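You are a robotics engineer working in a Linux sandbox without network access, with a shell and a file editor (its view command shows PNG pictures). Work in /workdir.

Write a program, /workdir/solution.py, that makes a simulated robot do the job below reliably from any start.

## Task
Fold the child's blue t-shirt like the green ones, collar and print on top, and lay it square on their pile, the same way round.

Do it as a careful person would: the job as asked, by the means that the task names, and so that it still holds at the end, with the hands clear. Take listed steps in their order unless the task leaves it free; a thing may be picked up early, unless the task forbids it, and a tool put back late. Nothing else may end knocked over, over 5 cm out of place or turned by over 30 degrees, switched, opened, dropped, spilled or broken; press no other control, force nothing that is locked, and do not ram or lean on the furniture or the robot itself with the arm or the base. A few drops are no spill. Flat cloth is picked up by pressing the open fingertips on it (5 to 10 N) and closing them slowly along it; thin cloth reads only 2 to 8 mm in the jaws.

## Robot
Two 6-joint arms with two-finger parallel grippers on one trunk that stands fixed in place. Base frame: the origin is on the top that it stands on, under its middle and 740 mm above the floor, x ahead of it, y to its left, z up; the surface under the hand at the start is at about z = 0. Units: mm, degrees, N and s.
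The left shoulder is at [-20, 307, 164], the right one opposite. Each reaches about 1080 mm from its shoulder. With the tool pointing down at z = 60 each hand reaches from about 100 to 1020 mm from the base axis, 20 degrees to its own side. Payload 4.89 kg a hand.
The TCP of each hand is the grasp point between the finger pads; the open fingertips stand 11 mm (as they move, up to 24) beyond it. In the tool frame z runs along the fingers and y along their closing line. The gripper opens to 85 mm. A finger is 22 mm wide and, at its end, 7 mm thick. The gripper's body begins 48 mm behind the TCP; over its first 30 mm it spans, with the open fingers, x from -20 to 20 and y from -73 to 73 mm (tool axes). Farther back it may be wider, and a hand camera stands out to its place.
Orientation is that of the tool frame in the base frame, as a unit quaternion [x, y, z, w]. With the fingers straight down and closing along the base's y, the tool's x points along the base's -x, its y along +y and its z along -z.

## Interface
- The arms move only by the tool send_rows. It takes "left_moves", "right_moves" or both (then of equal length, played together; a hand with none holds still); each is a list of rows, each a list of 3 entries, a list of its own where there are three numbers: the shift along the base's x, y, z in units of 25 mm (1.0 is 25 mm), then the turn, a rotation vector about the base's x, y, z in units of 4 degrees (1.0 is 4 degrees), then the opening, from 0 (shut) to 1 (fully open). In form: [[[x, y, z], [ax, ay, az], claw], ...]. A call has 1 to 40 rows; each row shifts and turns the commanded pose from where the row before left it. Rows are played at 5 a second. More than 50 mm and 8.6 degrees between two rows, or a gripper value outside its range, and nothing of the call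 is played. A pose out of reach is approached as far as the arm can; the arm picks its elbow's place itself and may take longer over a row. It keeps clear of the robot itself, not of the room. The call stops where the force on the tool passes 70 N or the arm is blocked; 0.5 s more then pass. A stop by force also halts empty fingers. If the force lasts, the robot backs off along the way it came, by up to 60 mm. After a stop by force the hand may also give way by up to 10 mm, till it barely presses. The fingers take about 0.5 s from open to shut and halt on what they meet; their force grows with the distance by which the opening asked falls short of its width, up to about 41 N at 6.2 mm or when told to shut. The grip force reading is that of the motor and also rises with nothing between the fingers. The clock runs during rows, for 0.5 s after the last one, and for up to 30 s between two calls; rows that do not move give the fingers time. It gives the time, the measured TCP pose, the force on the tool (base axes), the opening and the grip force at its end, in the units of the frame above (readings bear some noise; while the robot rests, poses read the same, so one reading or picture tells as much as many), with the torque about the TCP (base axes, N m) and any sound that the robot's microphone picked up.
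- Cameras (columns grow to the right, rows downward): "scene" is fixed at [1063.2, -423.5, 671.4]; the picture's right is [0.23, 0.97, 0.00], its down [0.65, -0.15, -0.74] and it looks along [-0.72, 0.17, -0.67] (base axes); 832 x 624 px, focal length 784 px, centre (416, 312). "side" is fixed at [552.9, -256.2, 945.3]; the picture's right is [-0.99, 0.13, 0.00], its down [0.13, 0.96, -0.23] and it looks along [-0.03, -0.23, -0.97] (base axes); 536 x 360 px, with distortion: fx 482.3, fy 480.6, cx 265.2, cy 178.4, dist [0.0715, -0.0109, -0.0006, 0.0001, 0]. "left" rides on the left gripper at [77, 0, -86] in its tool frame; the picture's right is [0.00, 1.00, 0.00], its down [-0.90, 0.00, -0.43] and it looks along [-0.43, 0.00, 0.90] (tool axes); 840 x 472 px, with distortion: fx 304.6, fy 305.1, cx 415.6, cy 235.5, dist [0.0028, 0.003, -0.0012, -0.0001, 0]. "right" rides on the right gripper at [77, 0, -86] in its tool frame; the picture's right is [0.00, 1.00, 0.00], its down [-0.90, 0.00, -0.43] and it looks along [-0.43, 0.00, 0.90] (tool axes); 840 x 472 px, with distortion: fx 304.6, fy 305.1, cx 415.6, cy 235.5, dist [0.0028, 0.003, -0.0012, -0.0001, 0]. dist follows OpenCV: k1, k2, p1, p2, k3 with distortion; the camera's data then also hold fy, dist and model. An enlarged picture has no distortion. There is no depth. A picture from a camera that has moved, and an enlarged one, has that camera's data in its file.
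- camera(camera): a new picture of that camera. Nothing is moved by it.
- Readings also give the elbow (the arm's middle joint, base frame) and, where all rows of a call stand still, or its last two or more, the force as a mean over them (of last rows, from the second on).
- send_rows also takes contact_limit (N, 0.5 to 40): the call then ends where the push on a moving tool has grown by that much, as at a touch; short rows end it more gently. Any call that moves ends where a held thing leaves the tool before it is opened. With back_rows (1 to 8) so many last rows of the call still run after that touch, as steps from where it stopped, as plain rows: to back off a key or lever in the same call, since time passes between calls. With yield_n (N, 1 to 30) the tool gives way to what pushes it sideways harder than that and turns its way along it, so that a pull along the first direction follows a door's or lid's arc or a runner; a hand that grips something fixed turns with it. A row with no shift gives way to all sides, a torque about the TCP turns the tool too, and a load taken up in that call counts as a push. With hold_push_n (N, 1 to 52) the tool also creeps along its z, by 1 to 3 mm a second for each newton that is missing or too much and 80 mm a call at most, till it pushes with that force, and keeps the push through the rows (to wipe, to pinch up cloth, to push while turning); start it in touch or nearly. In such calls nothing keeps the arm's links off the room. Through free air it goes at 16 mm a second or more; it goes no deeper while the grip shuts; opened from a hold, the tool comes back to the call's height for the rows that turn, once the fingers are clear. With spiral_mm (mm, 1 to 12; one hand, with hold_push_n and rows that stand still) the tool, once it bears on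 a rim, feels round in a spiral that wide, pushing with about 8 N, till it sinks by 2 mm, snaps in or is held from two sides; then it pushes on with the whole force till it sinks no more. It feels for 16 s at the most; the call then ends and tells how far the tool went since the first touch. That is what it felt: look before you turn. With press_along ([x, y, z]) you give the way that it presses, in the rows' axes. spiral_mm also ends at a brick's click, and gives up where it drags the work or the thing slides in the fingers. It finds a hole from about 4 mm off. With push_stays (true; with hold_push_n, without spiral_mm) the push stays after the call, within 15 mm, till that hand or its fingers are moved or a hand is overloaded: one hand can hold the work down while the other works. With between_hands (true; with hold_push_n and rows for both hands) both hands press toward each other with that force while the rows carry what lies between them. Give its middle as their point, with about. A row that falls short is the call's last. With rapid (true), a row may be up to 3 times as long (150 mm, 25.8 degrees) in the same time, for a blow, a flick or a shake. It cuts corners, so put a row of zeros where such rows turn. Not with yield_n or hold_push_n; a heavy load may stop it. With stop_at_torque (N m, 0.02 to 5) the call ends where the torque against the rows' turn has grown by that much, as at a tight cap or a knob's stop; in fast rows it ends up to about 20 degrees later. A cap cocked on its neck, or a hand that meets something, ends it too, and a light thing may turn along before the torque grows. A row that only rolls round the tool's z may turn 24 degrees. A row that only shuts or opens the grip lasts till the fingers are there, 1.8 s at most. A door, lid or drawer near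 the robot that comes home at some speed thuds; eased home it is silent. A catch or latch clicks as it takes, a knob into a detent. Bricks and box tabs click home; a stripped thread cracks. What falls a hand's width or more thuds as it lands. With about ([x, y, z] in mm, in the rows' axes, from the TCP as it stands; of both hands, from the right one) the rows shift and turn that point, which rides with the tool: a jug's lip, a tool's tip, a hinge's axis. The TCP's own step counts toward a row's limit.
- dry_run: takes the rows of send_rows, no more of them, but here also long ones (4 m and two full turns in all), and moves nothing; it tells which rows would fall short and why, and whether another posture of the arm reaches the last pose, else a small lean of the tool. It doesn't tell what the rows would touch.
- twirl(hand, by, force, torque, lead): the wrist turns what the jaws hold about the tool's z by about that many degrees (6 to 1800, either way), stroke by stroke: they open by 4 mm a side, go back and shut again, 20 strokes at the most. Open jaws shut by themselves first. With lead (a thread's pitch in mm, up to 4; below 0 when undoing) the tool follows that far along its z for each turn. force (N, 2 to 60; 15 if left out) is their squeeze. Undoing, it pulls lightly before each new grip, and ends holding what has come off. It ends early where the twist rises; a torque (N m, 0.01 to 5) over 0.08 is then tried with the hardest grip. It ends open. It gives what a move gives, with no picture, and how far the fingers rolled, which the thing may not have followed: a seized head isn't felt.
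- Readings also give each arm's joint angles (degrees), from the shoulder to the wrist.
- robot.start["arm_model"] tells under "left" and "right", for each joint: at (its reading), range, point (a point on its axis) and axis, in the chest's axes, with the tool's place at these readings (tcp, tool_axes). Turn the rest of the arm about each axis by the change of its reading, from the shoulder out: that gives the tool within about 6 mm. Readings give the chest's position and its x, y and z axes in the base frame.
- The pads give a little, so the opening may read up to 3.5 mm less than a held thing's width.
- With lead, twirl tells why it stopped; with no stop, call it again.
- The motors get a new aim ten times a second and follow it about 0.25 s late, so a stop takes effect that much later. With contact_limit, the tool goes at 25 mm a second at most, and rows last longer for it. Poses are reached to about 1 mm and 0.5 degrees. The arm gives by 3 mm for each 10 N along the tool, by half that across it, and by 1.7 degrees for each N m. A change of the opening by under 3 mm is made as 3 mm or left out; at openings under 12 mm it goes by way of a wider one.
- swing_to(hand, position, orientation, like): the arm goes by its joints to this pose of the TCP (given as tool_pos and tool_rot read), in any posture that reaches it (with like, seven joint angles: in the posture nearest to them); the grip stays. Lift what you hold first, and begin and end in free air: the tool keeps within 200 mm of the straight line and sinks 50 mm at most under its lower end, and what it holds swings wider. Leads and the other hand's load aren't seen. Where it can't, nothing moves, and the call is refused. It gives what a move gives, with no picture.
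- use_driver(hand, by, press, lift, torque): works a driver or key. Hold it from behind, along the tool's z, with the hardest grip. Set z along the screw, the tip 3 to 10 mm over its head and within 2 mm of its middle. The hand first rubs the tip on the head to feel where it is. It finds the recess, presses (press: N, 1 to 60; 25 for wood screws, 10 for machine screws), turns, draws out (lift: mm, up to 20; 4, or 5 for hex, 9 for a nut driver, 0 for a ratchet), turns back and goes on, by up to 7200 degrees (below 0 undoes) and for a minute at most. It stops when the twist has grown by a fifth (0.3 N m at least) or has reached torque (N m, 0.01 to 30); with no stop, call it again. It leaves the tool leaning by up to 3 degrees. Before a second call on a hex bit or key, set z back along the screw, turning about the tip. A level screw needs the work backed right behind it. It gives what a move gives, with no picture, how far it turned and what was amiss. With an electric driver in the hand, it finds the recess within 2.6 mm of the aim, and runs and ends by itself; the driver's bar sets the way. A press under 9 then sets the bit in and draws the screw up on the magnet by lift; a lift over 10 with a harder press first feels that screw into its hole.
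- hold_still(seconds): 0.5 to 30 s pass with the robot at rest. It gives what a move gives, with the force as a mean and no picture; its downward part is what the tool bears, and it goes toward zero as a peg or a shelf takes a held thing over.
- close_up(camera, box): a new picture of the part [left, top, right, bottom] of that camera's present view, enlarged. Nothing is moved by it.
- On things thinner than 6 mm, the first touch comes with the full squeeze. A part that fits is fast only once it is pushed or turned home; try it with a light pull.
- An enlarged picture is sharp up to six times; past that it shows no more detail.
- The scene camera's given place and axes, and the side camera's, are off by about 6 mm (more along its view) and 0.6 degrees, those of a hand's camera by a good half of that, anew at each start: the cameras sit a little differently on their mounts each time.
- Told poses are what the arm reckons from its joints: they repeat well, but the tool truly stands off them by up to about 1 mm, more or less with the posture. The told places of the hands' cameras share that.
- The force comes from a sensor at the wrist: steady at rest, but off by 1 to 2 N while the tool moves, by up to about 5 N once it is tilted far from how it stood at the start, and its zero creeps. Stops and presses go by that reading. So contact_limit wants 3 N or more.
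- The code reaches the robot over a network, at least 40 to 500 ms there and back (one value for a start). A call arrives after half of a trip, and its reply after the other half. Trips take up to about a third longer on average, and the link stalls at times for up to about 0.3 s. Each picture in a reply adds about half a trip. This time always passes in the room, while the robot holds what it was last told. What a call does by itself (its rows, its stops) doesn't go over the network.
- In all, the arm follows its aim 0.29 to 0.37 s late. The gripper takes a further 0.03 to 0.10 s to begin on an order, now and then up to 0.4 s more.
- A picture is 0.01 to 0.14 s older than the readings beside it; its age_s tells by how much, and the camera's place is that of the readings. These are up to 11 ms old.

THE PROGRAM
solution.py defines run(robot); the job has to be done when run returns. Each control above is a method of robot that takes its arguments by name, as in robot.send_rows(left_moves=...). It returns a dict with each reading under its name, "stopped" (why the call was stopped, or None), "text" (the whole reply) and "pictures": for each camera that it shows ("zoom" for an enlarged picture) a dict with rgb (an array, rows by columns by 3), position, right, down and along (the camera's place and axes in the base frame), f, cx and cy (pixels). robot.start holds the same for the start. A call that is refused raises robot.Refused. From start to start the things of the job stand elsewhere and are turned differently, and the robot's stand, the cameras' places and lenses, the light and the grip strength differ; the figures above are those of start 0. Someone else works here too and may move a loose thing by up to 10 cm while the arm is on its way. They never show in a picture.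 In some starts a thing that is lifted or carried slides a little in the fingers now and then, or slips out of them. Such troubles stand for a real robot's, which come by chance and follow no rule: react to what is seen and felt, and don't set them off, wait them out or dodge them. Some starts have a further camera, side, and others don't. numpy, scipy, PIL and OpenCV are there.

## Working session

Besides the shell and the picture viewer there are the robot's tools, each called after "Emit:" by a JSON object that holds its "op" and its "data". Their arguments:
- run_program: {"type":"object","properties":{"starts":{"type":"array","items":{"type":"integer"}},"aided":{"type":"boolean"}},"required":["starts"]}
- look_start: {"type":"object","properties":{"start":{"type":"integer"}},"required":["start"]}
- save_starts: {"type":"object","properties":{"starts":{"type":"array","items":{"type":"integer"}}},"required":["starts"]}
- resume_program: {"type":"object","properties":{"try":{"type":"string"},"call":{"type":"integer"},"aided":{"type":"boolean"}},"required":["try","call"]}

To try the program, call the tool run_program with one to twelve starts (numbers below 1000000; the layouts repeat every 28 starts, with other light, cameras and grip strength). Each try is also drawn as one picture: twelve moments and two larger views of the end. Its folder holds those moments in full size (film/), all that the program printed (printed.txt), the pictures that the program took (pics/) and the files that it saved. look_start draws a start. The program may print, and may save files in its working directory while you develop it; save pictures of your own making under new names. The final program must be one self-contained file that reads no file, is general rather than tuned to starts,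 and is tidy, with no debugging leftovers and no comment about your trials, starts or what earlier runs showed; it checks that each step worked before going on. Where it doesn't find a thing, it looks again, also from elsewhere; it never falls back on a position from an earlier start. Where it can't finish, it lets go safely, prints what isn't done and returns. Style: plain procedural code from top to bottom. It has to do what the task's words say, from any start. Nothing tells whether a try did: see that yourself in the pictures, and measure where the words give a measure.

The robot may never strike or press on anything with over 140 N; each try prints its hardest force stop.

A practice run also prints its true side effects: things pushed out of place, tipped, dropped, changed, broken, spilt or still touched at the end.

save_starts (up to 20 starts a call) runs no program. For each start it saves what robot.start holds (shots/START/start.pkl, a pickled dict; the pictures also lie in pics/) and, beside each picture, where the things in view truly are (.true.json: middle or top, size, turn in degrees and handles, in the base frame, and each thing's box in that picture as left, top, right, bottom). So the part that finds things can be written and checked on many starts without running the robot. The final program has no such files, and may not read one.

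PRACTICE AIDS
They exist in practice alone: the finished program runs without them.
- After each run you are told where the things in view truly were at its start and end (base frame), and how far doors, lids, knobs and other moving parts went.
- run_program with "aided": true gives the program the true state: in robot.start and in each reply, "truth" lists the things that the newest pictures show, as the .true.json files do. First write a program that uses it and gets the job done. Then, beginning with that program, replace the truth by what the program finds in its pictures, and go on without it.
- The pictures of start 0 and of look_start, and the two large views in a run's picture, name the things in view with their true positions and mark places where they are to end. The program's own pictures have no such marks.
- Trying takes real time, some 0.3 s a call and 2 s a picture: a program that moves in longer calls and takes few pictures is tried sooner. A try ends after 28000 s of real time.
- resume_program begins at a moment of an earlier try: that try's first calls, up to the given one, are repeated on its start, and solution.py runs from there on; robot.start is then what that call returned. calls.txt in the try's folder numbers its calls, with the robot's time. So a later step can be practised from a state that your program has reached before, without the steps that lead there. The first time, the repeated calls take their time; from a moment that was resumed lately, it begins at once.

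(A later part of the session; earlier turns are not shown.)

```bash
cd /workdir; cat src/a_arm.py src/b_see.py
```

```text
"""Fold the blue t-shirt and lay it square on the pile of green ones.

The shirt is opened out by its sleeves and drawn flat, face down, by its hem. Its
sides are folded in, its hem is laid on its shoulders, and it is then lifted by
the fold and laid on the pile face up. Every step is followed by a look at the result.

Lengths are in mm and angles in degrees. A pose of a hand is the array
[x, y, z, yaw, lean x, lean y, opening]: x, y, z is where its shut fingertips are,
and the lean is how far the fingers point away from straight down, and whither.
"""
import itertools
import re
from types import SimpleNamespace

import cv2
import numpy as np
from scipy import ndimage
from scipy.spatial.transform import Rotation

HANDS = ("left", "right")
SIDE = {"left": 1, "right": -1}
SHOULDER = np.array([60.0, 420.0, 164.0])
MAST = (np.array([[0, 0, 0], [-10, 0, 60.0]]), np.array([[0, 0, 60], [-120, 0, 1000.0]]),
        np.array([45.0, 20.0]))
FEET = (((0, 0), 45), ((60, 420), 78), ((60, -420), 78))
FINGERTIP = 24.0
OPEN = 85.0
TRAVEL_HEIGHT = 140.0

now = SimpleNamespace(robot=None, reply=None, pose={}, table=None, pile=None, draped=False)


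class Unfinished(Exception):
    """The job cannot be carried further; the text says what is not done."""


# ---------------------------------------------------------------- plane geometry

def unit(vector):
    return vector / (np.linalg.norm(vector, axis=-1, keepdims=True) + 1e-9)


def toward(angle):
    return np.stack([np.cos(np.radians(angle)), np.sin(np.radians(angle))], -1)


def angle_of(vector):
    return np.degrees(np.arctan2(vector[..., 1], vector[..., 0]))


def wrap(angle):
    return (angle + 180) % 360 - 180


def frame(origin, angle):
    """Flat axes: 'along' points at the angle and 'across' to the right of it."""
    return SimpleNamespace(origin=np.array(origin, float), angle=float(angle),
                           along=toward(angle), across=toward(angle - 90))


def place(axes, across, along):
    return axes.origin + np.multiply.outer(across, axes.across) + np.multiply.outer(along, axes.along)


def measure(axes, points):
    return (points - axes.origin) @ axes.across, (points - axes.origin) @ axes.along


def outside(box, points):
    """How far the points lie outside a rectangle (below zero inside it)."""
    across, along = measure(box, points)
    return np.maximum(np.abs(across) - box.width / 2, np.abs(along) - box.length / 2)


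def from_feet(points):
    """How far the points lie from the nearest foot of the robot."""
    return np.min([np.linalg.norm(points - foot, axis=-1) - radius for foot, radius in FEET], 0)


# ---------------------------------------------------------------- model of the arms

def rotation(poses):
    lean = np.stack([poses[:, 5], -poses[:, 4], np.zeros(len(poses))], -1)
    return (Rotation.from_rotvec(lean, degrees=True)
            * Rotation.from_euler("z", poses[:, 3:4], degrees=True) * Rotation.from_quat([0, 1, 0, 0]))


def arm_shape(hand, poses):
    """The links as capsules (starts, ends, radii), the slack to the joints' ends, and the wrist's roll."""
    mirror = np.array([1, SIDE[hand], 1])
    up = np.array([0, 0, 1.0])
    x, y, z = np.moveaxis(rotation(poses).as_matrix(), 2, 0) * mirror
    tip = poses[:, :3] * mirror
    wrist = tip - 266 * z
    radius = np.linalg.norm((wrist - SHOULDER)[:, :2], axis=1)
    heading = angle_of(wrist - SHOULDER) + np.degrees(np.arcsin(134 / np.maximum(radius, 134)))
    ahead = np.pad(toward(heading), ((0, 0), (0, 1)))
    inward = np.cross(ahead, up)
    link = unit(np.cross(inward, z))
    forearm = wrist - 100 * link - 134 * inward
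    out, rise = ((forearm - SHOULDER) * ahead).sum(1), forearm[:, 2] - SHOULDER[2]
    span = np.hypot(out, rise)
    slope = np.arctan2(rise, out) + np.arccos(np.clip((425 ** 2 + span ** 2 - 392 ** 2) / (850 * span), -1, 1))
    root = np.broadcast_to(SHOULDER, tip.shape)
    elbow = root + 425 * (ahead * np.cos(slope)[:, None] + up * np.sin(slope)[:, None])
    nominal = SIDE[hand] * poses[:, 3] - heading
    roll = np.degrees(np.arctan2((np.cross(link, x) * z).sum(1), -(link * x).sum(1)))
    roll = nominal + wrap(roll - nominal)
    slack = np.min([803 - span, span - 130, radius - 160, 2 * (171 - np.abs(roll))], 0)
    jaws = poses[:, 6:7] / 2
    links = [(root - 164 * up, root + 20 * up, 65),
             (root + 38 * inward, root + 158 * inward, 60),
             (root + 138 * inward, elbow + 138 * inward, 50),
             (elbow + 27 * inward, elbow + 147 * inward, 55),
             (elbow + 7 * inward, forearm + 7 * inward, 38),
             (forearm - 13 * inward, forearm + 127 * inward, 40),
             (wrist - 120 * link, wrist, 40),
             (wrist - 20 * z, tip - 124 * z, 42),
             (tip - 89 * z - (jaws + 18) * y, tip - 89 * z + (jaws + 18) * y, 20),
             (tip - 19 * z - jaws * y, tip - 19 * z + jaws * y, 13),
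             (tip - 116 * z + 80 * x, tip - 134 * z + 60 * x, 22)]
    starts, ends, radii = zip(*links)
    return (np.stack(starts, 1) * mirror, np.stack(ends, 1) * mirror, np.array(radii, float)), slack, roll


def part(capsules, which):
    return capsules[0][..., which, :], capsules[1][..., which, :], capsules[2][which]


def gap(one, other):
    """The least distance between two sets of capsules, pose by pose."""
    u = (one[1] - one[0])[..., :, None, :]
    v = (other[1] - other[0])[..., None, :, :]
    w = one[0][..., :, None, :] - other[0][..., None, :, :]
    uu, uv, vv, uw, vw = [(a * b).sum(-1) + 1e-6 for a, b in ((u, u), (u, v), (v, v), (u, w), (v, w))]
    s = np.clip((uv * vw - vv * uw) / (uu * vv - uv * uv + 1e-6), 0, 1)
    t = np.clip((uv * s + vw) / vv, 0, 1)
    s = np.clip((uv * t - uw) / uu, 0, 1)
    apart = np.linalg.norm(w + u * s[..., None] - v * t[..., None], axis=-1)
    return (apart - one[2][:, None] - other[2]).min((-1, -2))


def padded(links):
    """The links with the margins that the robot keeps round them."""
    return links[0], links[1], links[2] + np.where(np.arange(len(links[2])) < 3, 26, 8)


def arm_room(hand, poses):
    """How much room an arm has at each pose, to its joints' ends, to itself and to the mast."""
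    links, slack, _ = arm_shape(hand, poses)
    return np.min([slack, gap(part(padded(links), slice(5, None)), part(padded(links), slice(3))),
                   gap(part(links, slice(2, None)), MAST) - 15], 0)


def rooms(poses):
    """The room between the arms and that of each arm, pose by pose."""
    between = gap(*[padded(arm_shape(hand, poses[hand])[0]) for hand in HANDS])
    return np.array([between, *[arm_room(hand, poses[hand]) for hand in HANDS]])


def eased(hand, poses, first_toward=None, cloth=None):
    """The poses with the least and steadiest added lean that gives the arm room, and the amounts added.

    The first pose may be held to lean only toward a given angle, or away from it.
    The arm's shoulder is kept off the cloth, where that is given as capsules for each pose.
    """
    angles = np.arange(0, 360, 30) + (first_toward or 0)
    leans = np.vstack([[0, 0]] + [amount * toward(angles) for amount in range(4, 53, 4)])
    added = np.linalg.norm(leans, axis=1)
    tries = np.array(poses, float)[:, None] + np.pad(leans, ((0, 0), (4, 1)))
    room = arm_room(hand, tries.reshape(-1, 7))
    if cloth:
        cloth = np.repeat(cloth[0], len(leans), 0), np.repeat(cloth[1], len(leans), 0), cloth[2]
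        room = np.minimum(room, gap(part(arm_shape(hand, tries.reshape(-1, 7))[0], slice(3)), cloth))
    cost = 0.3 * added - np.minimum(room, 14).reshape(len(tries), -1)
    if first_toward is not None:
        cost[0, np.abs(leans @ toward(first_toward + 90)) > 1] = np.inf
    jumps = 0.02 * ((leans[:, None] - leans) ** 2).sum(-1)
    for step in range(1, len(tries)):
        cost[step] += (cost[step - 1] + jumps).min(1)
    picks = [np.argmin(cost[-1])]
    for earlier in cost[-2::-1]:
        picks.insert(0, np.argmin(earlier + jumps[picks[0]]))
    return tries[np.arange(len(tries)), picks], added[picks]


# ---------------------------------------------------------------- moving

def finger_reach(opening):
    """How far the fingertips stand beyond the TCP at this opening."""
    return FINGERTIP - 57 + np.sqrt(57 ** 2 - max(opening / 2 - 6, 0) ** 2)


def read_pose(hand, opening):
    """The commanded pose, from the reading and from what the arm has given to the force."""
    turn = Rotation.from_quat(now.reply[hand + "_tool_rot"])
    force = np.array(now.reply[hand + "_ft_force"])
    give = force * [0.2, 0.2, 0.3] if np.linalg.norm(force) > 3 else 0
    fingers = turn.apply([0, 0, 1.0])
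    lean = unit(fingers[:2]) * np.degrees(np.arccos(np.clip(-fingers[2], -1, 1)))
    upright = Rotation.from_rotvec([-lean[1], lean[0], 0], degrees=True) * turn
    pose = np.r_[now.reply[hand + "_tool_pos"] - np.asarray(give) + FINGERTIP * fingers,
                 angle_of(upright.apply([-1.0, 0, 0])), lean, opening]
    pose[3] -= 360 * SIDE[hand] * np.round(arm_shape(hand, pose[None])[2][0] / 360)
    return pose


def sample(ways, pace=45.0):
    """Rows' poses along ways of equally many waypoints, both hands keeping step."""
    rows = {hand: [way[0]] for hand, way in ways.items()}
    for leg in range(1, len(next(iter(ways.values())))):
        steps = np.array([way[leg] - way[leg - 1] for way in ways.values()])
        count = int(np.ceil(max(np.linalg.norm(steps[:, :3], axis=1).max() / pace,
                                np.linalg.norm(steps[:, 3:6], axis=1).max() / 7.8, 1)))
        for hand, way in ways.items():
            rows[hand].extend(np.linspace(way[leg - 1], way[leg], count + 1)[1:])
    return {hand: np.array(poses) for hand, poses in rows.items()}


def rows_for(ways):
    """The rows that take the hands from where they are through these poses."""
    rows = {}
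    for hand, poses in ways.items():
        poses = np.vstack([now.pose[hand], poses])
        turns = rotation(poses)
        shifts = np.diff(poses[:, :3] - turns.apply([0, 0, FINGERTIP]), axis=0) / 25
        twists = (turns[1:] * turns[:-1].inv()).as_rotvec(degrees=True) / 4
        rows[hand + "_moves"] = [[shift.tolist(), twist.tolist(), float(np.clip(opening / OPEN, 0, 1))]
                                 for shift, twist, opening in zip(shifts, twists, poses[1:, 6])]
    return rows


def in_reach(ways):
    """Whether the robot itself finds these waypoints in reach, going on from where the hands are."""
    poses = sample(ways, 20)
    picks = np.linspace(0, len(next(iter(poses.values()))) - 1, 40).astype(int)
    text = now.robot.dry_run(**rows_for({hand: poses[hand][picks] for hand in ways}))["text"]
    note("dry", text[:300])  #D
    return "fall short" not in text


def holds(hand):
    return now.pose[hand][6] == 0 and now.reply[hand + "_width"] > 0.8


def move(ways, pace=45.0, **options):
    """Move the hands through these waypoints. Tells whether they got there with what they held."""
    held = [hand for hand in ways if holds(hand) and ways[hand][-1][6] == 0]
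    ahead = sample({hand: [now.pose[hand], *way] for hand, way in ways.items()}, pace)
    ahead = {hand: poses[1:] for hand, poses in ahead.items()}
    for _ in range(12):
        now.reply = now.robot.send_rows(**rows_for({hand: poses[:40] for hand, poses in ahead.items()}), **options)
        stopped, arrived = now.reply["stopped"], True
        for hand, poses in ahead.items():
            aim = poses[:40][-1]
            reached = read_pose(hand, aim[6])
            short = np.linalg.norm(reached[:3] - aim[:3]) > 12
            now.pose[hand] = reached if stopped or short or "hold_push_n" in options else aim
            arrived &= not short or "hold_push_n" in options
        if not all(holds(hand) for hand in held):
            return False
        if stopped and "left the tool" in stopped:
            row = re.search(r"row (\d+)", stopped)
            done = int(row.group(1)) if row else 1
            ahead = {hand: [now.pose[hand], *poses[min(done, len(poses) - 1):]] for hand, poses in ahead.items()}
            ahead = {hand: poses[1:] for hand, poses in sample(ahead, pace + 1).items()}
        elif stopped or not arrived:
            return False
        else:
            ahead = {hand: poses[40:] for hand, poses in ahead.items()}
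            if not len(next(iter(ahead.values()))):
                return True
    return False


def changed(pose, shift=(0, 0, 0), opening=None):
    return np.r_[pose[:3] + shift, pose[3:6], pose[6] if opening is None else opening]


def swing(hand, start, goal, count):
    """Waypoints from pose to pose that go round the arm's own base, above the things on the table."""
    base = SHOULDER[:2] * [1, SIDE[hand]]
    ends = np.array([start, goal])
    ends[:, 2] = np.maximum(ends[:, 2], TRAVEL_HEIGHT)
    ends[:, :2] = [[np.linalg.norm(end - base), angle_of(end - base)] for end in ends[:, :2]]
    way = np.linspace(ends[0], ends[1], count)
    way[:, :2] = base + way[:, :1] * toward(way[:, 1])
    return [start, *way, goal]


def parked(hand):
    """Where an idle hand waits: ahead of its base, or so far aside that its shoulder is clear of the pile."""
    for bearing, reach, height in ((8 * SIDE[hand], 345, 300), (100 * SIDE[hand], 470, 420)):
        pose = np.r_[SHOULDER[:2] * [1, SIDE[hand]] + reach * toward(bearing), height, bearing, 0, 0, OPEN]
        shoulder_end = arm_shape(hand, pose[None])[0][1][0, 1, :2]
        if now.pile is None or outside(now.pile, shoulder_end) > 90:
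            break
    return pose


def travel(goals):
    """Bring the empty hands to these poses by a way that has room; a hand with no goal is parked."""
    park = {hand: parked(hand) for hand in HANDS}
    goals = {**park, **goals}
    left, right = [{hand: goals[hand]} for hand in HANDS]
    park_left, park_right = [{hand: park[hand]} for hand in HANDS]
    routes = ([goals], [left, right], [right, left], [park_left, right, left], [park_right, left, right],
              [park, goals], [park_left, park_right, goals], [park_right, park_left, goals])
    for _ in range(3):
        best = None
        for number, route in enumerate(routes):
            ways = {hand: [now.pose[hand]] for hand in HANDS}
            for leg in route:
                count = 2 + int(max(np.linalg.norm(leg[hand][:3] - ways[hand][-1][:3]) for hand in leg) / 130)
                for hand, way in ways.items():
                    way += swing(hand, way[-1], leg[hand], count)[1:] if hand in leg else [way[-1]] * (count + 1)
            score = min(rooms(sample(ways)).min(), 20) - 0.5 * number
            if best is None or score > best[0]:
                best = score, ways
        moving = [i for i in range(1, len(best[1]["left"]))
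                  if any(np.abs(way[i] - way[i - 1]).max() > 0.5 for way in best[1].values())]
        if not moving or move({hand: [way[i] for i in moving] for hand, way in best[1].items()}):
            return True
        move({hand: [changed(now.pose[hand], (0, 25 * SIDE[hand], 25))] for hand in HANDS})
    return False


# ---------------------------------------------------------------- seeing

CELL = 2.0
GRID = np.stack(np.meshgrid(np.arange(-150, 1000, CELL), np.arange(-900, 800, CELL), indexing="ij"), -1)
UNSEEN, OTHER, TABLE, BLUE, GREEN, PRINT = range(6)
PILE_HEIGHT = 42.0
PILE_TOP = PILE_HEIGHT - 8
ROUNDED_EDGES = 8.0


def project(picture, points):
    """Pixels of points in the base frame (not a number where out of sight), and their depth."""
    ray = points - picture["position"]
    depth = ray @ picture["along"]
    x, y = [ray @ picture[axis] / np.where(depth > 20, depth, np.nan) for axis in ("right", "down")]
    k1, k2, p1, p2, k3 = picture.get("dist", np.zeros(5))
    r2 = x * x + y * y
    stretch = np.where(r2 < 4, 1 + k1 * r2 + k2 * r2 ** 2 + k3 * r2 ** 3, np.nan)
    x, y = (x * stretch + 2 * p1 * x * y + p2 * (r2 + 2 * x * x),
            y * stretch + 2 * p2 * x * y + p1 * (r2 + 2 * y * y))
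    return np.stack([picture["cx"] + picture["f"] * x, picture["cy"] + picture.get("fy", picture["f"]) * y], -1), depth


def disc(radius):
    return cv2.getStructuringElement(cv2.MORPH_ELLIPSE, (2 * int(radius) + 1,) * 2)


def grown(mask, radius):
    return cv2.dilate(mask.astype(np.uint8), disc(radius)) > 0


def shrunk(mask, radius):
    return ~grown(~mask, radius)


def classify(picture):
    """A label for each pixel, by its colour next to that of the smooth, bright table."""
    log = np.log(cv2.GaussianBlur(picture["rgb"].astype(np.float32), (0, 0), 0.9) + 4)
    light = log.mean(2)
    rough = cv2.blur(np.hypot(cv2.Sobel(light, -1, 1, 0), cv2.Sobel(light, -1, 0, 1)) / 8, (7, 7))
    tint = log[..., [0, 2]] - log[..., 1:2]
    plain = (rough < np.percentile(rough, 45)) & (np.abs(tint).max(2) < 0.22)
    plain &= light >= np.percentile(light[plain], 60)
    light = light - np.median(light[plain])
    red, blue = np.moveaxis(tint - np.median(tint[plain], 0), 2, 0)
    labels = np.full(light.shape, OTHER, np.uint8)
    labels[(np.maximum(np.abs(red), np.abs(blue)) < 0.06) & (light > -0.7) & (rough < 0.03)] = TABLE
    labels[(red - blue > 0.13) & (red > -0.03) & (light > -0.45) | (red > 0.4) & (light > -0.9)] = PRINT
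    labels[(red < -0.08) & (blue < -0.2) & (light > -1.7)] = GREEN
    labels[(blue - red > 0.28) & (blue > 0.05) & (light > -1.7)] = BLUE
    fingers = light < -1.35
    fingers[:int(picture["cy"]) + 40] = False
    labels[grown(grown(shrunk(fingers, 3), 3), 14) & (labels != BLUE) & (labels != GREEN)] = UNSEEN
    return labels


def hide_robot(labels, picture, hand):
    """Mark as unseen what the arms and the mast cover in the picture of this hand."""
    shapes = [part(arm_shape(arm, now.pose[arm][None])[0], slice(5 if arm == hand else None)) for arm in HANDS]
    for starts, ends, radii in [(s[0], e[0], r) for s, e, r in shapes] + [MAST]:
        for start, end, radius in zip(starts, ends, radii):
            points = np.linspace(start, end, 2 + int(np.linalg.norm(end - start) / 20))
            points = points[points[:, 2] > 0.7 * radius]
            for point, pixel, depth in zip(points, *project(picture, points)):
                if depth > radius and np.isfinite(pixel).all():
                    size = picture["f"] * (radius + 6) * np.linalg.norm(point - picture["position"]) / depth ** 2
                    cv2.circle(labels, tuple(int(v) for v in pixel), int(size), UNSEEN, -1)


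def ground(points, margin=0.0):
    """The height of what lies under the points: the table or, within the margin of it, the pile."""
    return PILE_HEIGHT * (outside(now.pile, points) < margin)


def under_cloth(points):
    """The height at which spread cloth lies; draped over the pile it slopes down from the pile's edges."""
    return now.draped * PILE_HEIGHT * np.clip(1 - outside(now.pile, points) / 60, 0, 1)


def top_view(hand, height):
    """A new picture of this hand's camera as a map of labels, for things at this height."""
    picture = now.robot.camera(camera=hand)["pictures"][hand]
    labels = classify(picture)
    hide_robot(labels, picture, hand)
    pixels = project(picture, np.dstack([GRID, np.broadcast_to(height, GRID.shape[:2])]))[0]
    pixels = np.nan_to_num(pixels, nan=-9).astype(np.float32)
    view = cv2.remap(labels, pixels[..., 0], pixels[..., 1], cv2.INTER_NEAREST)
    keep(picture, hand, height, view)  #D
    return view


def merged(first, second):
    return np.where(first == UNSEEN, second, first)


def largest(mask):
    parts, count = ndimage.label(mask)
    return parts == 1 + np.argmax(np.bincount(parts.ravel())[1:]) if count else mask


def garment(view, colour):
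    """The cells of the largest thing of this colour on the table, with its print."""
    cloth = (view == colour) & (outside(now.table, GRID) < 90)
    cloth = largest(grown(shrunk(cloth, 1), 1))
    prints, _ = ndimage.label(grown(view == PRINT, 4) & (outside(now.table, GRID) < -5))
    own, others = [np.bincount(prints[mask], minlength=prints.max() + 1)
                   for mask in (cloth, view == (GREEN if colour == BLUE else BLUE))]
    touching = (own > 8 * others)[prints] & (prints > 0) & (view == PRINT) & grown(cloth, 25)
    return largest(ndimage.binary_fill_holes(shrunk(grown(cloth | grown(touching, 2), 3), 3)))


def area(mask):
    return mask.sum() * CELL ** 2


def rectangle(points, near_angle):
    """The least rectangle round the points, its length lying nearest to this angle."""
    middle, size, angle = cv2.minAreaRect(points.astype(np.float32))
    quarters = int(np.round(wrap(near_angle - angle) / 90))
    box = frame(middle, wrap(angle + 90 * quarters))
    box.length, box.width = size[::-1] if quarters % 2 else size
    return box


def fit_table(view):
    """The rectangle that takes in the most table and the least floor."""
    view, points = view[::3, ::3], GRID[::3, ::3]
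    votes = np.where(view == TABLE, 1.0, np.where(view == OTHER, -1.0, 0.0))
    votes[(view == GREEN) | (view == PRINT)] = -0.2
    votes[np.linalg.norm(points - [200, 0], axis=-1) < 150] = 1
    points, votes = points[votes != 0], votes[votes != 0]
    step, half, best = 6.0, 220, None
    for angle in np.arange(0, 90, 0.75):
        axes = frame((200, 0), angle)
        across, along = [np.round(v / step).astype(int) + half for v in measure(axes, points)]
        sums = np.bincount(across * 2 * half + along, votes, 4 * half ** 2).reshape(2 * half, -1)
        low, high = [half - 20, half - 20], [half + 20, half + 20]
        for k in (0, 1) * 3:
            strip = 0.01 + (sums[low[0]:high[0]].sum(0) if k else sums[:, low[1]:high[1]].sum(1))
            high[k] = half + 1 + np.argmax(np.cumsum(strip[half:]))
            low[k] = half - 1 - np.argmax(np.cumsum(strip[half - 1::-1]))
        score = sums[low[0]:high[0], low[1]:high[1]].sum()
        if best is None or score > best[0]:
            table = frame(place(axes, *((np.add(low, high) - 1) / 2 - half) * step), angle)
            table.width, table.length = np.subtract(high, low) * step
            best = score, table
    return best[1]


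def camera_pose(spot, height, yaw=0.0, tilt=25.0):
    """The pose at which a hand's camera stands over the spot; at a tilt of 25 it looks straight down."""
    return np.r_[spot + 23 * toward(yaw), height, yaw, -tilt * toward(yaw), OPEN]


def survey(height):
    """A map of all that lies before the robot, seen by both hands."""
    view = np.zeros(GRID.shape[:2], np.uint8)
    for x, tilt in ((480, 25), (560, 0)):
        travel({hand: eased(hand, [camera_pose(np.array([x, y]), 430, tilt=tilt)])[0][0]
                for hand, y in zip(HANDS, (230, -330))})
        for hand in HANDS:
            view = merged(view, top_view(hand, height))
    return view


def view_from(spot, height, yaw=0.0):
    """The map that the better placed hand sees from over the spot."""
    choices = []
    for hand in HANDS:
        (pose,), (lean,) = eased(hand, [camera_pose(spot, 380, yaw)])
        score = min(arm_room(hand, pose[None])[0], 14) - lean + 0.02 * SIDE[hand] * spot[1]
        choices.append((score, hand, pose))
    _, hand, pose = max(choices, key=lambda choice: choice[0])
    travel({hand: pose})
    return top_view(hand, height)


def sighting(view, colour, height):
    mask = garment(view, colour)
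    return SimpleNamespace(view=view, height=height, mask=mask, points=GRID[mask], print=GRID[mask & (view == PRINT)])


def glance(colour, height):
    """What the two hands see of a garment from where they are."""
    return sighting(merged(*[top_view(hand, height) for hand in HANDS]), colour, height)


def look(colour, near, height):
    """Look at a garment from above, and from further places till its whole outline is seen."""
    for _ in range(4):
        view = np.zeros(GRID.shape[:2], np.uint8)
        for offset in ((40, 0), (200, 0), (-90, 0)):
            view = merged(view, view_from(near + offset, height))
            seen = sighting(view, colour, height)
            if area(seen.mask) < 8000 or np.linalg.norm(seen.points.mean(0) - near) > 130:
                break
            if area(grown(seen.mask, 3) & (view == UNSEEN) & (from_feet(GRID) > 25)) < 150 or offset[0] < 0:
                return seen
        if area(seen.mask) < 8000:
            seen = sighting(survey(height), colour, height)
        if area(seen.mask) >= 4000:
            near = seen.points.mean(0)
    raise Unfinished("the %s is not to be seen" % ("blue shirt" if colour == BLUE else "pile of green shirts"))


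def pile_of(seen):
    """The pile's rectangle, with 'along' pointing to its collar, away from its print."""
    if len(seen.print) < 100:
        return None
    pile = rectangle(seen.points, angle_of(seen.points.mean(0) - seen.print.mean(0)))
    pile.width, pile.length = pile.width + ROUNDED_EDGES, pile.length + ROUNDED_EDGES
    return pile


def look_at_pile(near):
    for shift in (0, 60, -60):
        pile = pile_of(look(GREEN, near + [shift, 0], PILE_TOP))
        if pile:
            note("pile", pile.origin, pile.angle, pile.width, pile.length)  #D
            return pile
    raise Unfinished("the print on the pile is not to be seen")


def look_at_shirt(near, thickness):
    """Look at the blue shirt, and at the pile too if bare table shows where that was."""
    seen = look(BLUE, near, thickness + under_cloth(GRID))
    if area((seen.view == TABLE) & (outside(now.pile, GRID) < -40)) > 600:
        now.pile = look_at_pile(now.pile.origin)
    return seen
```

```bash
cd /workdir; cat src/c_shape.py src/d_hold.py
```

```text
# ---------------------------------------------------------------- the shirt's shape

HALF_OUTLINE = np.array([(0, 0), (80, 0), (157, 0), (157, 130), (157, 255), (205, 258), (237, 325),
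                         (135, 385), (50, 425), *itertools.product((0, 80), range(70, 400, 70))], float)
OUTLINE = np.vstack([HALF_OUTLINE, HALF_OUTLINE * [-1, 1]])


def farthest(points, direction, depth=3.0):
    """The middle of the points that lie farthest in a direction."""
    extent = points @ direction
    return points[extent > extent.max() - depth].mean(0)


def sleeves_of_heap(seen):
    """Tips and inward directions of the sleeves, left then right, where the heap fans out from its print."""
    if len(seen.print) < 40:
        return None
    apex = farthest(seen.print, unit(seen.print.mean(0) - seen.points.mean(0)), 30)
    rays = seen.points - apex
    distance = np.linalg.norm(rays, axis=1)
    bearing = wrap(angle_of(rays) - angle_of(rays.mean(0)))
    far = distance > 165
    if far.sum() < 100 or not 50 < np.ptp(bearing[far]) < 125:
        return None
    sleeves = []
    for side in (1, -1):
        lobe = far & (side * bearing > (side * bearing[far]).max() - 11)
        if not 175 < distance[lobe].max() < 275:
            return None
        end = seen.points[lobe & (distance > distance[lobe].max() - 35)].mean(0)
        inward = unit(apex - end)
        sleeves.append((end - inward * ((end - seen.points[lobe]) @ inward).max(), angle_of(inward)))
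    return sleeves


def sleeves_of_spread(seen, site):
    """The same for a shirt that lies roughly spread on its site."""
    upper = seen.points[measure(site, seen.points)[1] > 200]
    if len(upper) < 100:
        return None
    tips = [farthest(upper, side * site.across) for side in (-1, 1)]
    if np.linalg.norm(tips[1] - tips[0]) < 350:
        return None
    return [(tip, angle_of(upper[np.linalg.norm(upper - tip, axis=1) < 60].mean(0) - tip)) for tip in tips]


def hem_of(seen, site):
    """Axes in the middle of the hem, with its width, if the hem lies straight and free."""
    left, right = [farthest(seen.points, side * site.across - site.along, 2) for side in (-1, 1)]
    hem = frame((left + right) / 2, angle_of(right - left) + 90)
    hem.width = np.linalg.norm(right - left)
    across, along = measure(hem, seen.points)
    filled = ((np.abs(across) < hem.width / 2) & (along > 0) & (along < 100)).sum() * CELL ** 2 / (100 * hem.width + 1)
    note("hem", hem.origin, hem.angle, hem.width, filled, along.min())  #D
    return hem if 255 < hem.width < 345 and filled > 0.85 and along.min() > -35 else None


def edge_at(points, axes, across, side=1):
    """How far along the axes the cloth reaches at this place across them (with side -1, backward)."""
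    offsets, along = measure(axes, points)
    near = np.abs(offsets - across) < 6
    return side * (side * along[near]).max() if near.any() else np.nan


def shoulders_of(points, axes):
    """How far across the axes the middle of the shoulders lies, and how far along them the points of the neck."""
    across, along = measure(axes, points)
    middle = np.percentile(across[np.abs(along - along.max() + 85) < 25], [1, 99]).mean()
    return np.array([middle, np.mean([along[np.abs(across - middle - side * 50) < 22].max(initial=0) for side in (-1, 1)])])


def cloth_length(axes, across, along):
    """The length of cloth from the hem to this place, up and down the pile where it is draped."""
    line = place(axes, across, np.linspace(0, along, 60))
    return np.linalg.norm(np.diff(np.column_stack([line, 1.25 * under_cloth(line)]), axis=0), axis=1).sum()


def body_of(seen, site):
    """Axes from the middle of the hem to that of the shoulders, with the length to the points of the neck."""
    hem = np.mean([farthest(seen.points, side * site.across - site.along, 2) for side in (-1, 1)], 0)
    along = (seen.points - hem) @ site.along
    body = frame(hem, angle_of(seen.points[along > 0.58 * along.max()].mean(0) - hem))
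    body.length = cloth_length(body, 0, shoulders_of(seen.points, body)[1])
    return body


def follow(axes, before, after, side):
    """The axes, moved as the hem corner and the shoulder on this side have moved from one look to the next."""
    old, new = [np.array([farthest(seen.points, side * axes.across + slant * axes.along) for slant in (-1, 0.5)])
                for seen in (before, after)]
    old_axes, new_axes = [frame(marks.mean(0), angle_of(marks[1] - marks[0])) for marks in (old, new)]
    return frame(place(new_axes, *measure(old_axes, axes.origin)), axes.angle + wrap(new_axes.angle - old_axes.angle))


def lies_flat(seen, site):
    """Whether the shirt lies on its face at its full length, with both shoulders and sleeves out."""
    hem = hem_of(seen, site)
    if hem is None or len(seen.print) > 40:
        return False
    body = body_of(seen, site)
    across = measure(body, seen.points)[0]
    shoulders = [cloth_length(body, offset, edge_at(seen.points, body, offset)) for offset in (-110, 110)]
    note("spread", body.origin, body.angle, body.length, shoulders, across.min(), across.max(), area(seen.mask))  #D
    return (body.length > 402 and np.min(shoulders) > 376 - 6 * now.draped
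            and hem.width > 280 and min(-across.min(), across.max()) > 170)


def site_for(angle):
    """The best place to spread the shirt with its collar pointing at this angle: axes at the hem, with a merit.

    Where the table is too small, the shirt's upper half is draped over the pile.
    The shirt is first laid farther along, by the site's lead, and then drawn back.
    """
    middles = np.stack(np.meshgrid(np.arange(250, 520, 5.0), np.arange(-200, 201, 5.0)), -1).reshape(-1, 2)
    axes = frame(-235 * toward(angle), angle)
    cloth = middles[:, None] + place(axes, *OUTLINE.T)
    from_pile, from_robot = outside(now.pile, cloth), from_feet(cloth).min(1)
    draped = from_pile.min(1) < -15
    first_laid = middles[:, None] + place(axes, np.array([-200, 200]), 410)
    on_table = ((10 - outside(now.table, cloth).max(1)).clip(max=45)
                - 0.15 * outside(now.table, first_laid).max(1).clip(0))
    from_arms = np.linalg.norm(np.abs(cloth) - SHOULDER[:2], axis=-1).min(1)
    off_robot = 3 * (from_robot - 55).clip(max=0) + 0.1 * from_robot.clip(max=90) + 0.4 * (from_arms - 215).clip(max=0)
    off_pile = (0.3 * from_pile.min(1).clip(0, 50) + 0.3 * from_pile[:, np.abs(OUTLINE[:, 0]) > 200].min(1).clip(0, 70)
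                + 0.7 * (from_pile[:, OUTLINE[:, 1] < 100].min(1) - 45).clip(max=0))
    awkward = (0.02 * np.abs(middles[:, 0] - 390) + 0.0006 * middles[:, 1] ** 2 + 0.3 * abs(angle)
               + 0.08 * abs(wrap(now.pile.angle + 180 - angle))
               + draped * (0.5 * abs(angle) + 0.15 * (middles[:, 0] - 335).clip(0)))
    merit = on_table + off_robot + off_pile - awkward
    pick = np.argmax(merit)
    site = frame(middles[pick] + axes.origin, angle)
    site.merit, site.draped = merit[pick], bool(draped[pick])
    site.lead = next((lead for lead in (175, 160, 145, 130)
                      if outside(now.pile, place(site, np.array([-130, 130]), lead + 25)).min() > 30), 115)
    site.merit -= 0.1 * (175 - site.lead)
    return site

# ---------------------------------------------------------------- holding cloth

UPRIGHT = (0, 0)


def off_edge(spot, closing, opening):
    """Zero where no fingertip comes near an edge of the pile, and less the nearer one does."""
    reach = opening / 2 + 7
    distance = outside(now.pile, place(frame(spot, closing), *np.meshgrid([-11, 11], [-reach, 0, reach])))
    return min(max(distance.min() - 10, -distance.max() - 2), 0)


def on_one_level(choices, opening):
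    """The first of these (spot, closing angle) pairs at which no fingertip is near an edge of the pile."""
    return max(choices, key=lambda choice: off_edge(*choice, opening))


def grip(spot, closing, opening, thickness, way, turns=(0,), cloth=None):
    """A pinch and the way to carry it.

    The jaws close along the angle 'closing', or turned from it by one of 'turns'.
    A waypoint is (place, height, lean, turn of the wrist since the pinch).
    """
    margins = np.array([off_edge(spot, closing + turn, opening) for turn in turns])
    turns = np.array(turns)[margins > margins.max() - 2]
    fingers = spot + toward(closing + np.r_[turns, turns + 180]) * opening / 2
    height = max(ground(fingers, 10).max(), under_cloth(spot)) + thickness
    poses = [np.r_[spot, height, 0, UPRIGHT, opening]]
    poses += [np.r_[point, z, turn, lean, 0] for point, z, lean, turn in way]
    return SimpleNamespace(way=np.array(poses), closing=closing, turns=turns, cloth=cloth)


def ways_for(hand, job):
    """The few best ways for this hand to carry out a grip: their costs, the eased ways and the plain ones."""
    found = []
    for turn, flip in itertools.product(job.turns, (90, -90)):
        plain = job.way.copy()
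        plain[:, 3] += job.closing + turn + flip
        roll = arm_shape(hand, plain)[2]
        plain[:, 3] -= 360 * SIDE[hand] * np.round((roll.max() + roll.min()) / 720)
        way, leans = eased(hand, plain, job.closing + turn + 90, job.cloth)
        cost = 0.15 * abs(turn) + 0.15 * leans[0] + 0.15 * np.mean(leans)
        found.append((min(arm_room(hand, way).min(), 14) - cost, cost, way, plain))
    return [entry[1:] for entry in sorted(found, key=lambda entry: -entry[0])[:4]]


def relaxed(plan):
    """A plan for two hands, with as little lean and twist added as gives both arms room at every waypoint."""
    plain = np.array([sample(plan, 80)[hand] for hand in HANDS])
    plain[:, 1:, 6] = 0
    count, sideways = plain.shape[1], toward(plain[:, 0, 3])
    added, chance = np.zeros((2, count, 3)), np.random.default_rng(0)
    for step in np.geomspace(12, 1, 60):
        tries = added + step * chance.normal(size=(12, 2, 1, 3)) * (chance.random((12, 2, 1, 3)) < 0.6)
        tries[0] = added
        tries[:, :, 0, 0] = 0
        tries[:, :, 0, 1:] = sideways * (tries[:, :, 0, 1:] * sideways).sum(-1, keepdims=True)
        poses = plain + np.pad(tries, ((0, 0), (0, 0), (0, 0), (3, 1)))
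        room = rooms(dict(zip(HANDS, poses.swapaxes(0, 1).reshape(2, -1, 7)))).reshape(3, -1, count)
        kinks = tries - ndimage.uniform_filter1d(added, 3, axis=1, mode="nearest")
        cost = (np.minimum(room - 18, 0) ** 2).sum(0) + (0.01 * tries ** 2 + 0.4 * kinks ** 2).sum((1, 3))
        added = tries[cost.argmin(0), :, np.arange(count)].swapaxes(0, 1)
    return dict(zip(HANDS, plain + np.pad(added, ((0, 0), (0, 0), (3, 1)))))


def merit_of(plan, cost):
    count = len(next(iter(plan.values())))
    poses = sample({hand: plan[hand] if hand in plan else [parked(hand)] * count for hand in HANDS}, 20)
    least, crossed = rooms(poses).min(), (poses["right"] - poses["left"])[:, 1].max()
    return min(least, 14) + 0.05 * min(least, 80) + 2 * min(least, 0) - 0.2 * max(crossed - 150, 0) - cost


def plan_grips(*jobs, fittings=2):
    """Share one or two grips out to the hands. Gives each hand's way, and the plan's merit.

    Where two arms are short of room, their leans are fitted to each other in so many of the best plans.
    """
    plans, to_fit = [], []
    for hands in itertools.permutations(HANDS, len(jobs)):
        found = []
        for choice in itertools.product(*[ways_for(hand, job) for hand, job in zip(hands, jobs)]):
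            costs, ways, plain = zip(*choice)
            plan = dict(zip(hands, ways))
            found.append((merit_of(plan, sum(costs)), plan, sum(costs), dict(zip(hands, plain))))
        found.sort(key=lambda entry: -entry[0])
        plans.append(found[0][:2])
        to_fit += found[:fittings * (len(jobs) - 1)]
    for _, _, cost, plain in sorted(to_fit, key=lambda entry: -entry[0]):
        if max(merit for merit, _ in plans) < 10 - cost:
            fitted = relaxed(plain)
            leans = np.linalg.norm([fitted[hand][[0, -1], 4:6] - plain[hand][[0, -1], 4:6] for hand in HANDS], axis=-1)
            plans.append((merit_of(fitted, max(cost, leans.sum(0) @ [0.3, 0.1])), fitted))
    merit, plan = max(plans, key=lambda entry: entry[0])
    note("plan", merit, *[(hand, way[0], way[-1]) for hand, way in plan.items()])  #D
    return plan, merit


def still_there(plan, seen):
    """Whether the hands' cameras, close above their spots, see the shirt where it was seen before."""
    for hand, way in plan.items():
        view = top_view(hand, seen.height)
        near = (np.linalg.norm(GRID - way[0][:2], axis=-1) < 90) & (view != UNSEEN) & (seen.view != UNSEEN)
        bare = shrunk((view == TABLE) | (view == GREEN), 2)
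        wrong = near & (bare & shrunk(seen.mask, 7) | (view == BLUE) & ~grown(seen.mask, 11))
        note("still", hand, area(wrong), area(near))  #D
        if area(wrong) > 900 and np.linalg.norm(way[0][4:6]) < 30:
            return False
    return True


def along_fingers(pose, distance):
    return rotation(pose[None]).apply([0, 0, distance])[0]


def touching(pose):
    """The pose at which the open fingertips touch where the shut ones would."""
    corner = 11 * np.sin(np.radians(np.linalg.norm(pose[4:6])))
    return changed(pose, along_fingers(pose, FINGERTIP - finger_reach(pose[6])) + [0, 0, corner])


def hover(plan):
    return travel({hand: changed(touching(way[0]), (0, 0, 70)) for hand, way in plan.items()})


def within_reach(plan):
    return hover(plan) and in_reach(plan)


def pinch(plan, seen, thickness=0.0):
    """Press the open fingertips on the cloth and close them. Tells whether every hand has so much cloth."""
    if not hover(plan) or not still_there(plan, seen):
        return False
    in_reach(plan)  #D
    spots = {hand: touching(way[0]) for hand, way in plan.items()}
    move({hand: [spot] for hand, spot in spots.items()}, pace=25)
    for rows in (3, 4, 6, 8, 12):
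        move({hand: [now.pose[hand]] * rows for hand in plan}, hold_push_n=7, press_along=[0, 0, -1])
        if min(now.reply[hand + "_ft_force"][2] for hand in plan) > 5:
            break
    opening = max(spot[6] for spot in spots.values())
    steps = [share * opening for share in (0.7, 0.45) if share * opening > 13] + [0]
    move({hand: [changed(now.pose[hand], along_fingers(now.pose[hand], finger_reach(opening) - finger_reach(step)), step)
                 for step in steps] for hand in plan})
    if all(holds(hand) and now.reply[hand + "_width"] > thickness for hand in plan):
        return True
    release(plan, opening)
    return False


def release(hands, opening=24):
    """Open the jaws and draw the fingers out of the cloth."""
    ways = {}
    for hand in hands:
        opened = changed(now.pose[hand], opening=opening)
        back = along_fingers(opened, -30)
        ways[hand] = [opened, *eased(hand, [changed(opened, back + [0, 0, rise]) for rise in (8, 60)])[0]]
    move(ways)


def carry(plan, first=1, last=None, pace=45.0):
    return move({hand: way[first:last] for hand, way in plan.items()}, pace)


def put_down(plan, backward):
    """After a mishap, lower what is still held along the rest of its way, or back along the way it came."""
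    at = np.argmin(sum(np.linalg.norm(way[:, :3] - now.pose[hand][:3], axis=1) for hand, way in plan.items()))
    ways = {hand: way[max(at - 1, 0)::-1] if backward else way[min(at + 1, len(way) - 1):] for hand, way in plan.items()}
    move({hand: [changed(pose, (0, 0, 4), 0) for pose in way] for hand, way in ways.items()})


def stretch(plan, at):
    """Draw the hands apart, by way of waypoint 'at', till the cloth is taut; they then stay as far apart."""
    middle = np.mean([now.pose[hand][:2] for hand in HANDS], 0)
    outward = {hand: np.r_[unit(now.pose[hand][:2] - middle), 0] for hand in HANDS}
    move({hand: [way[at], changed(way[at], 22 * outward[hand])] for hand, way in plan.items()}, pace=10, contact_limit=3)
    for hand, way in plan.items():
        way[at:, :3] += outward[hand] * ((now.pose[hand][:3] - way[at, :3]) @ outward[hand] - 4)
    return all(holds(hand) for hand in HANDS)


def lay_out(plan):
    """Lift, stretch and lay down what both hands hold. Tells whether they kept hold of it."""
    apart = np.linalg.norm((plan["left"] - plan["right"])[:, :2], axis=1)
    taut_at = np.flatnonzero(np.abs(apart - apart[-1]) > 1)[-1] + 1
    kept = carry(plan, 1, taut_at) and stretch(plan, taut_at) and carry(plan, taut_at + 1, pace=40)
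    if not kept:
        put_down(plan, backward=False)
    release(plan, 36)
    return kept


def finish_fold(plan, kept):
    """Let go at the end of a fold, or take the fold back first if a hand has lost its cloth."""
    if not kept:
        put_down(plan, backward=True)
    release(plan)


def let_go():
    """Set down whatever the hands still hold, and take them clear."""
    holding = {hand: now.pose[hand] for hand in HANDS if holds(hand)}
    if holding:
        sink = min(pose[2] - ground(pose[:2], 60) - 30 for pose in holding.values())
        move({hand: [changed(pose, (0, 0, -max(sink, 0)))] for hand, pose in holding.items()})
        release(holding, 40)
    travel({})
```

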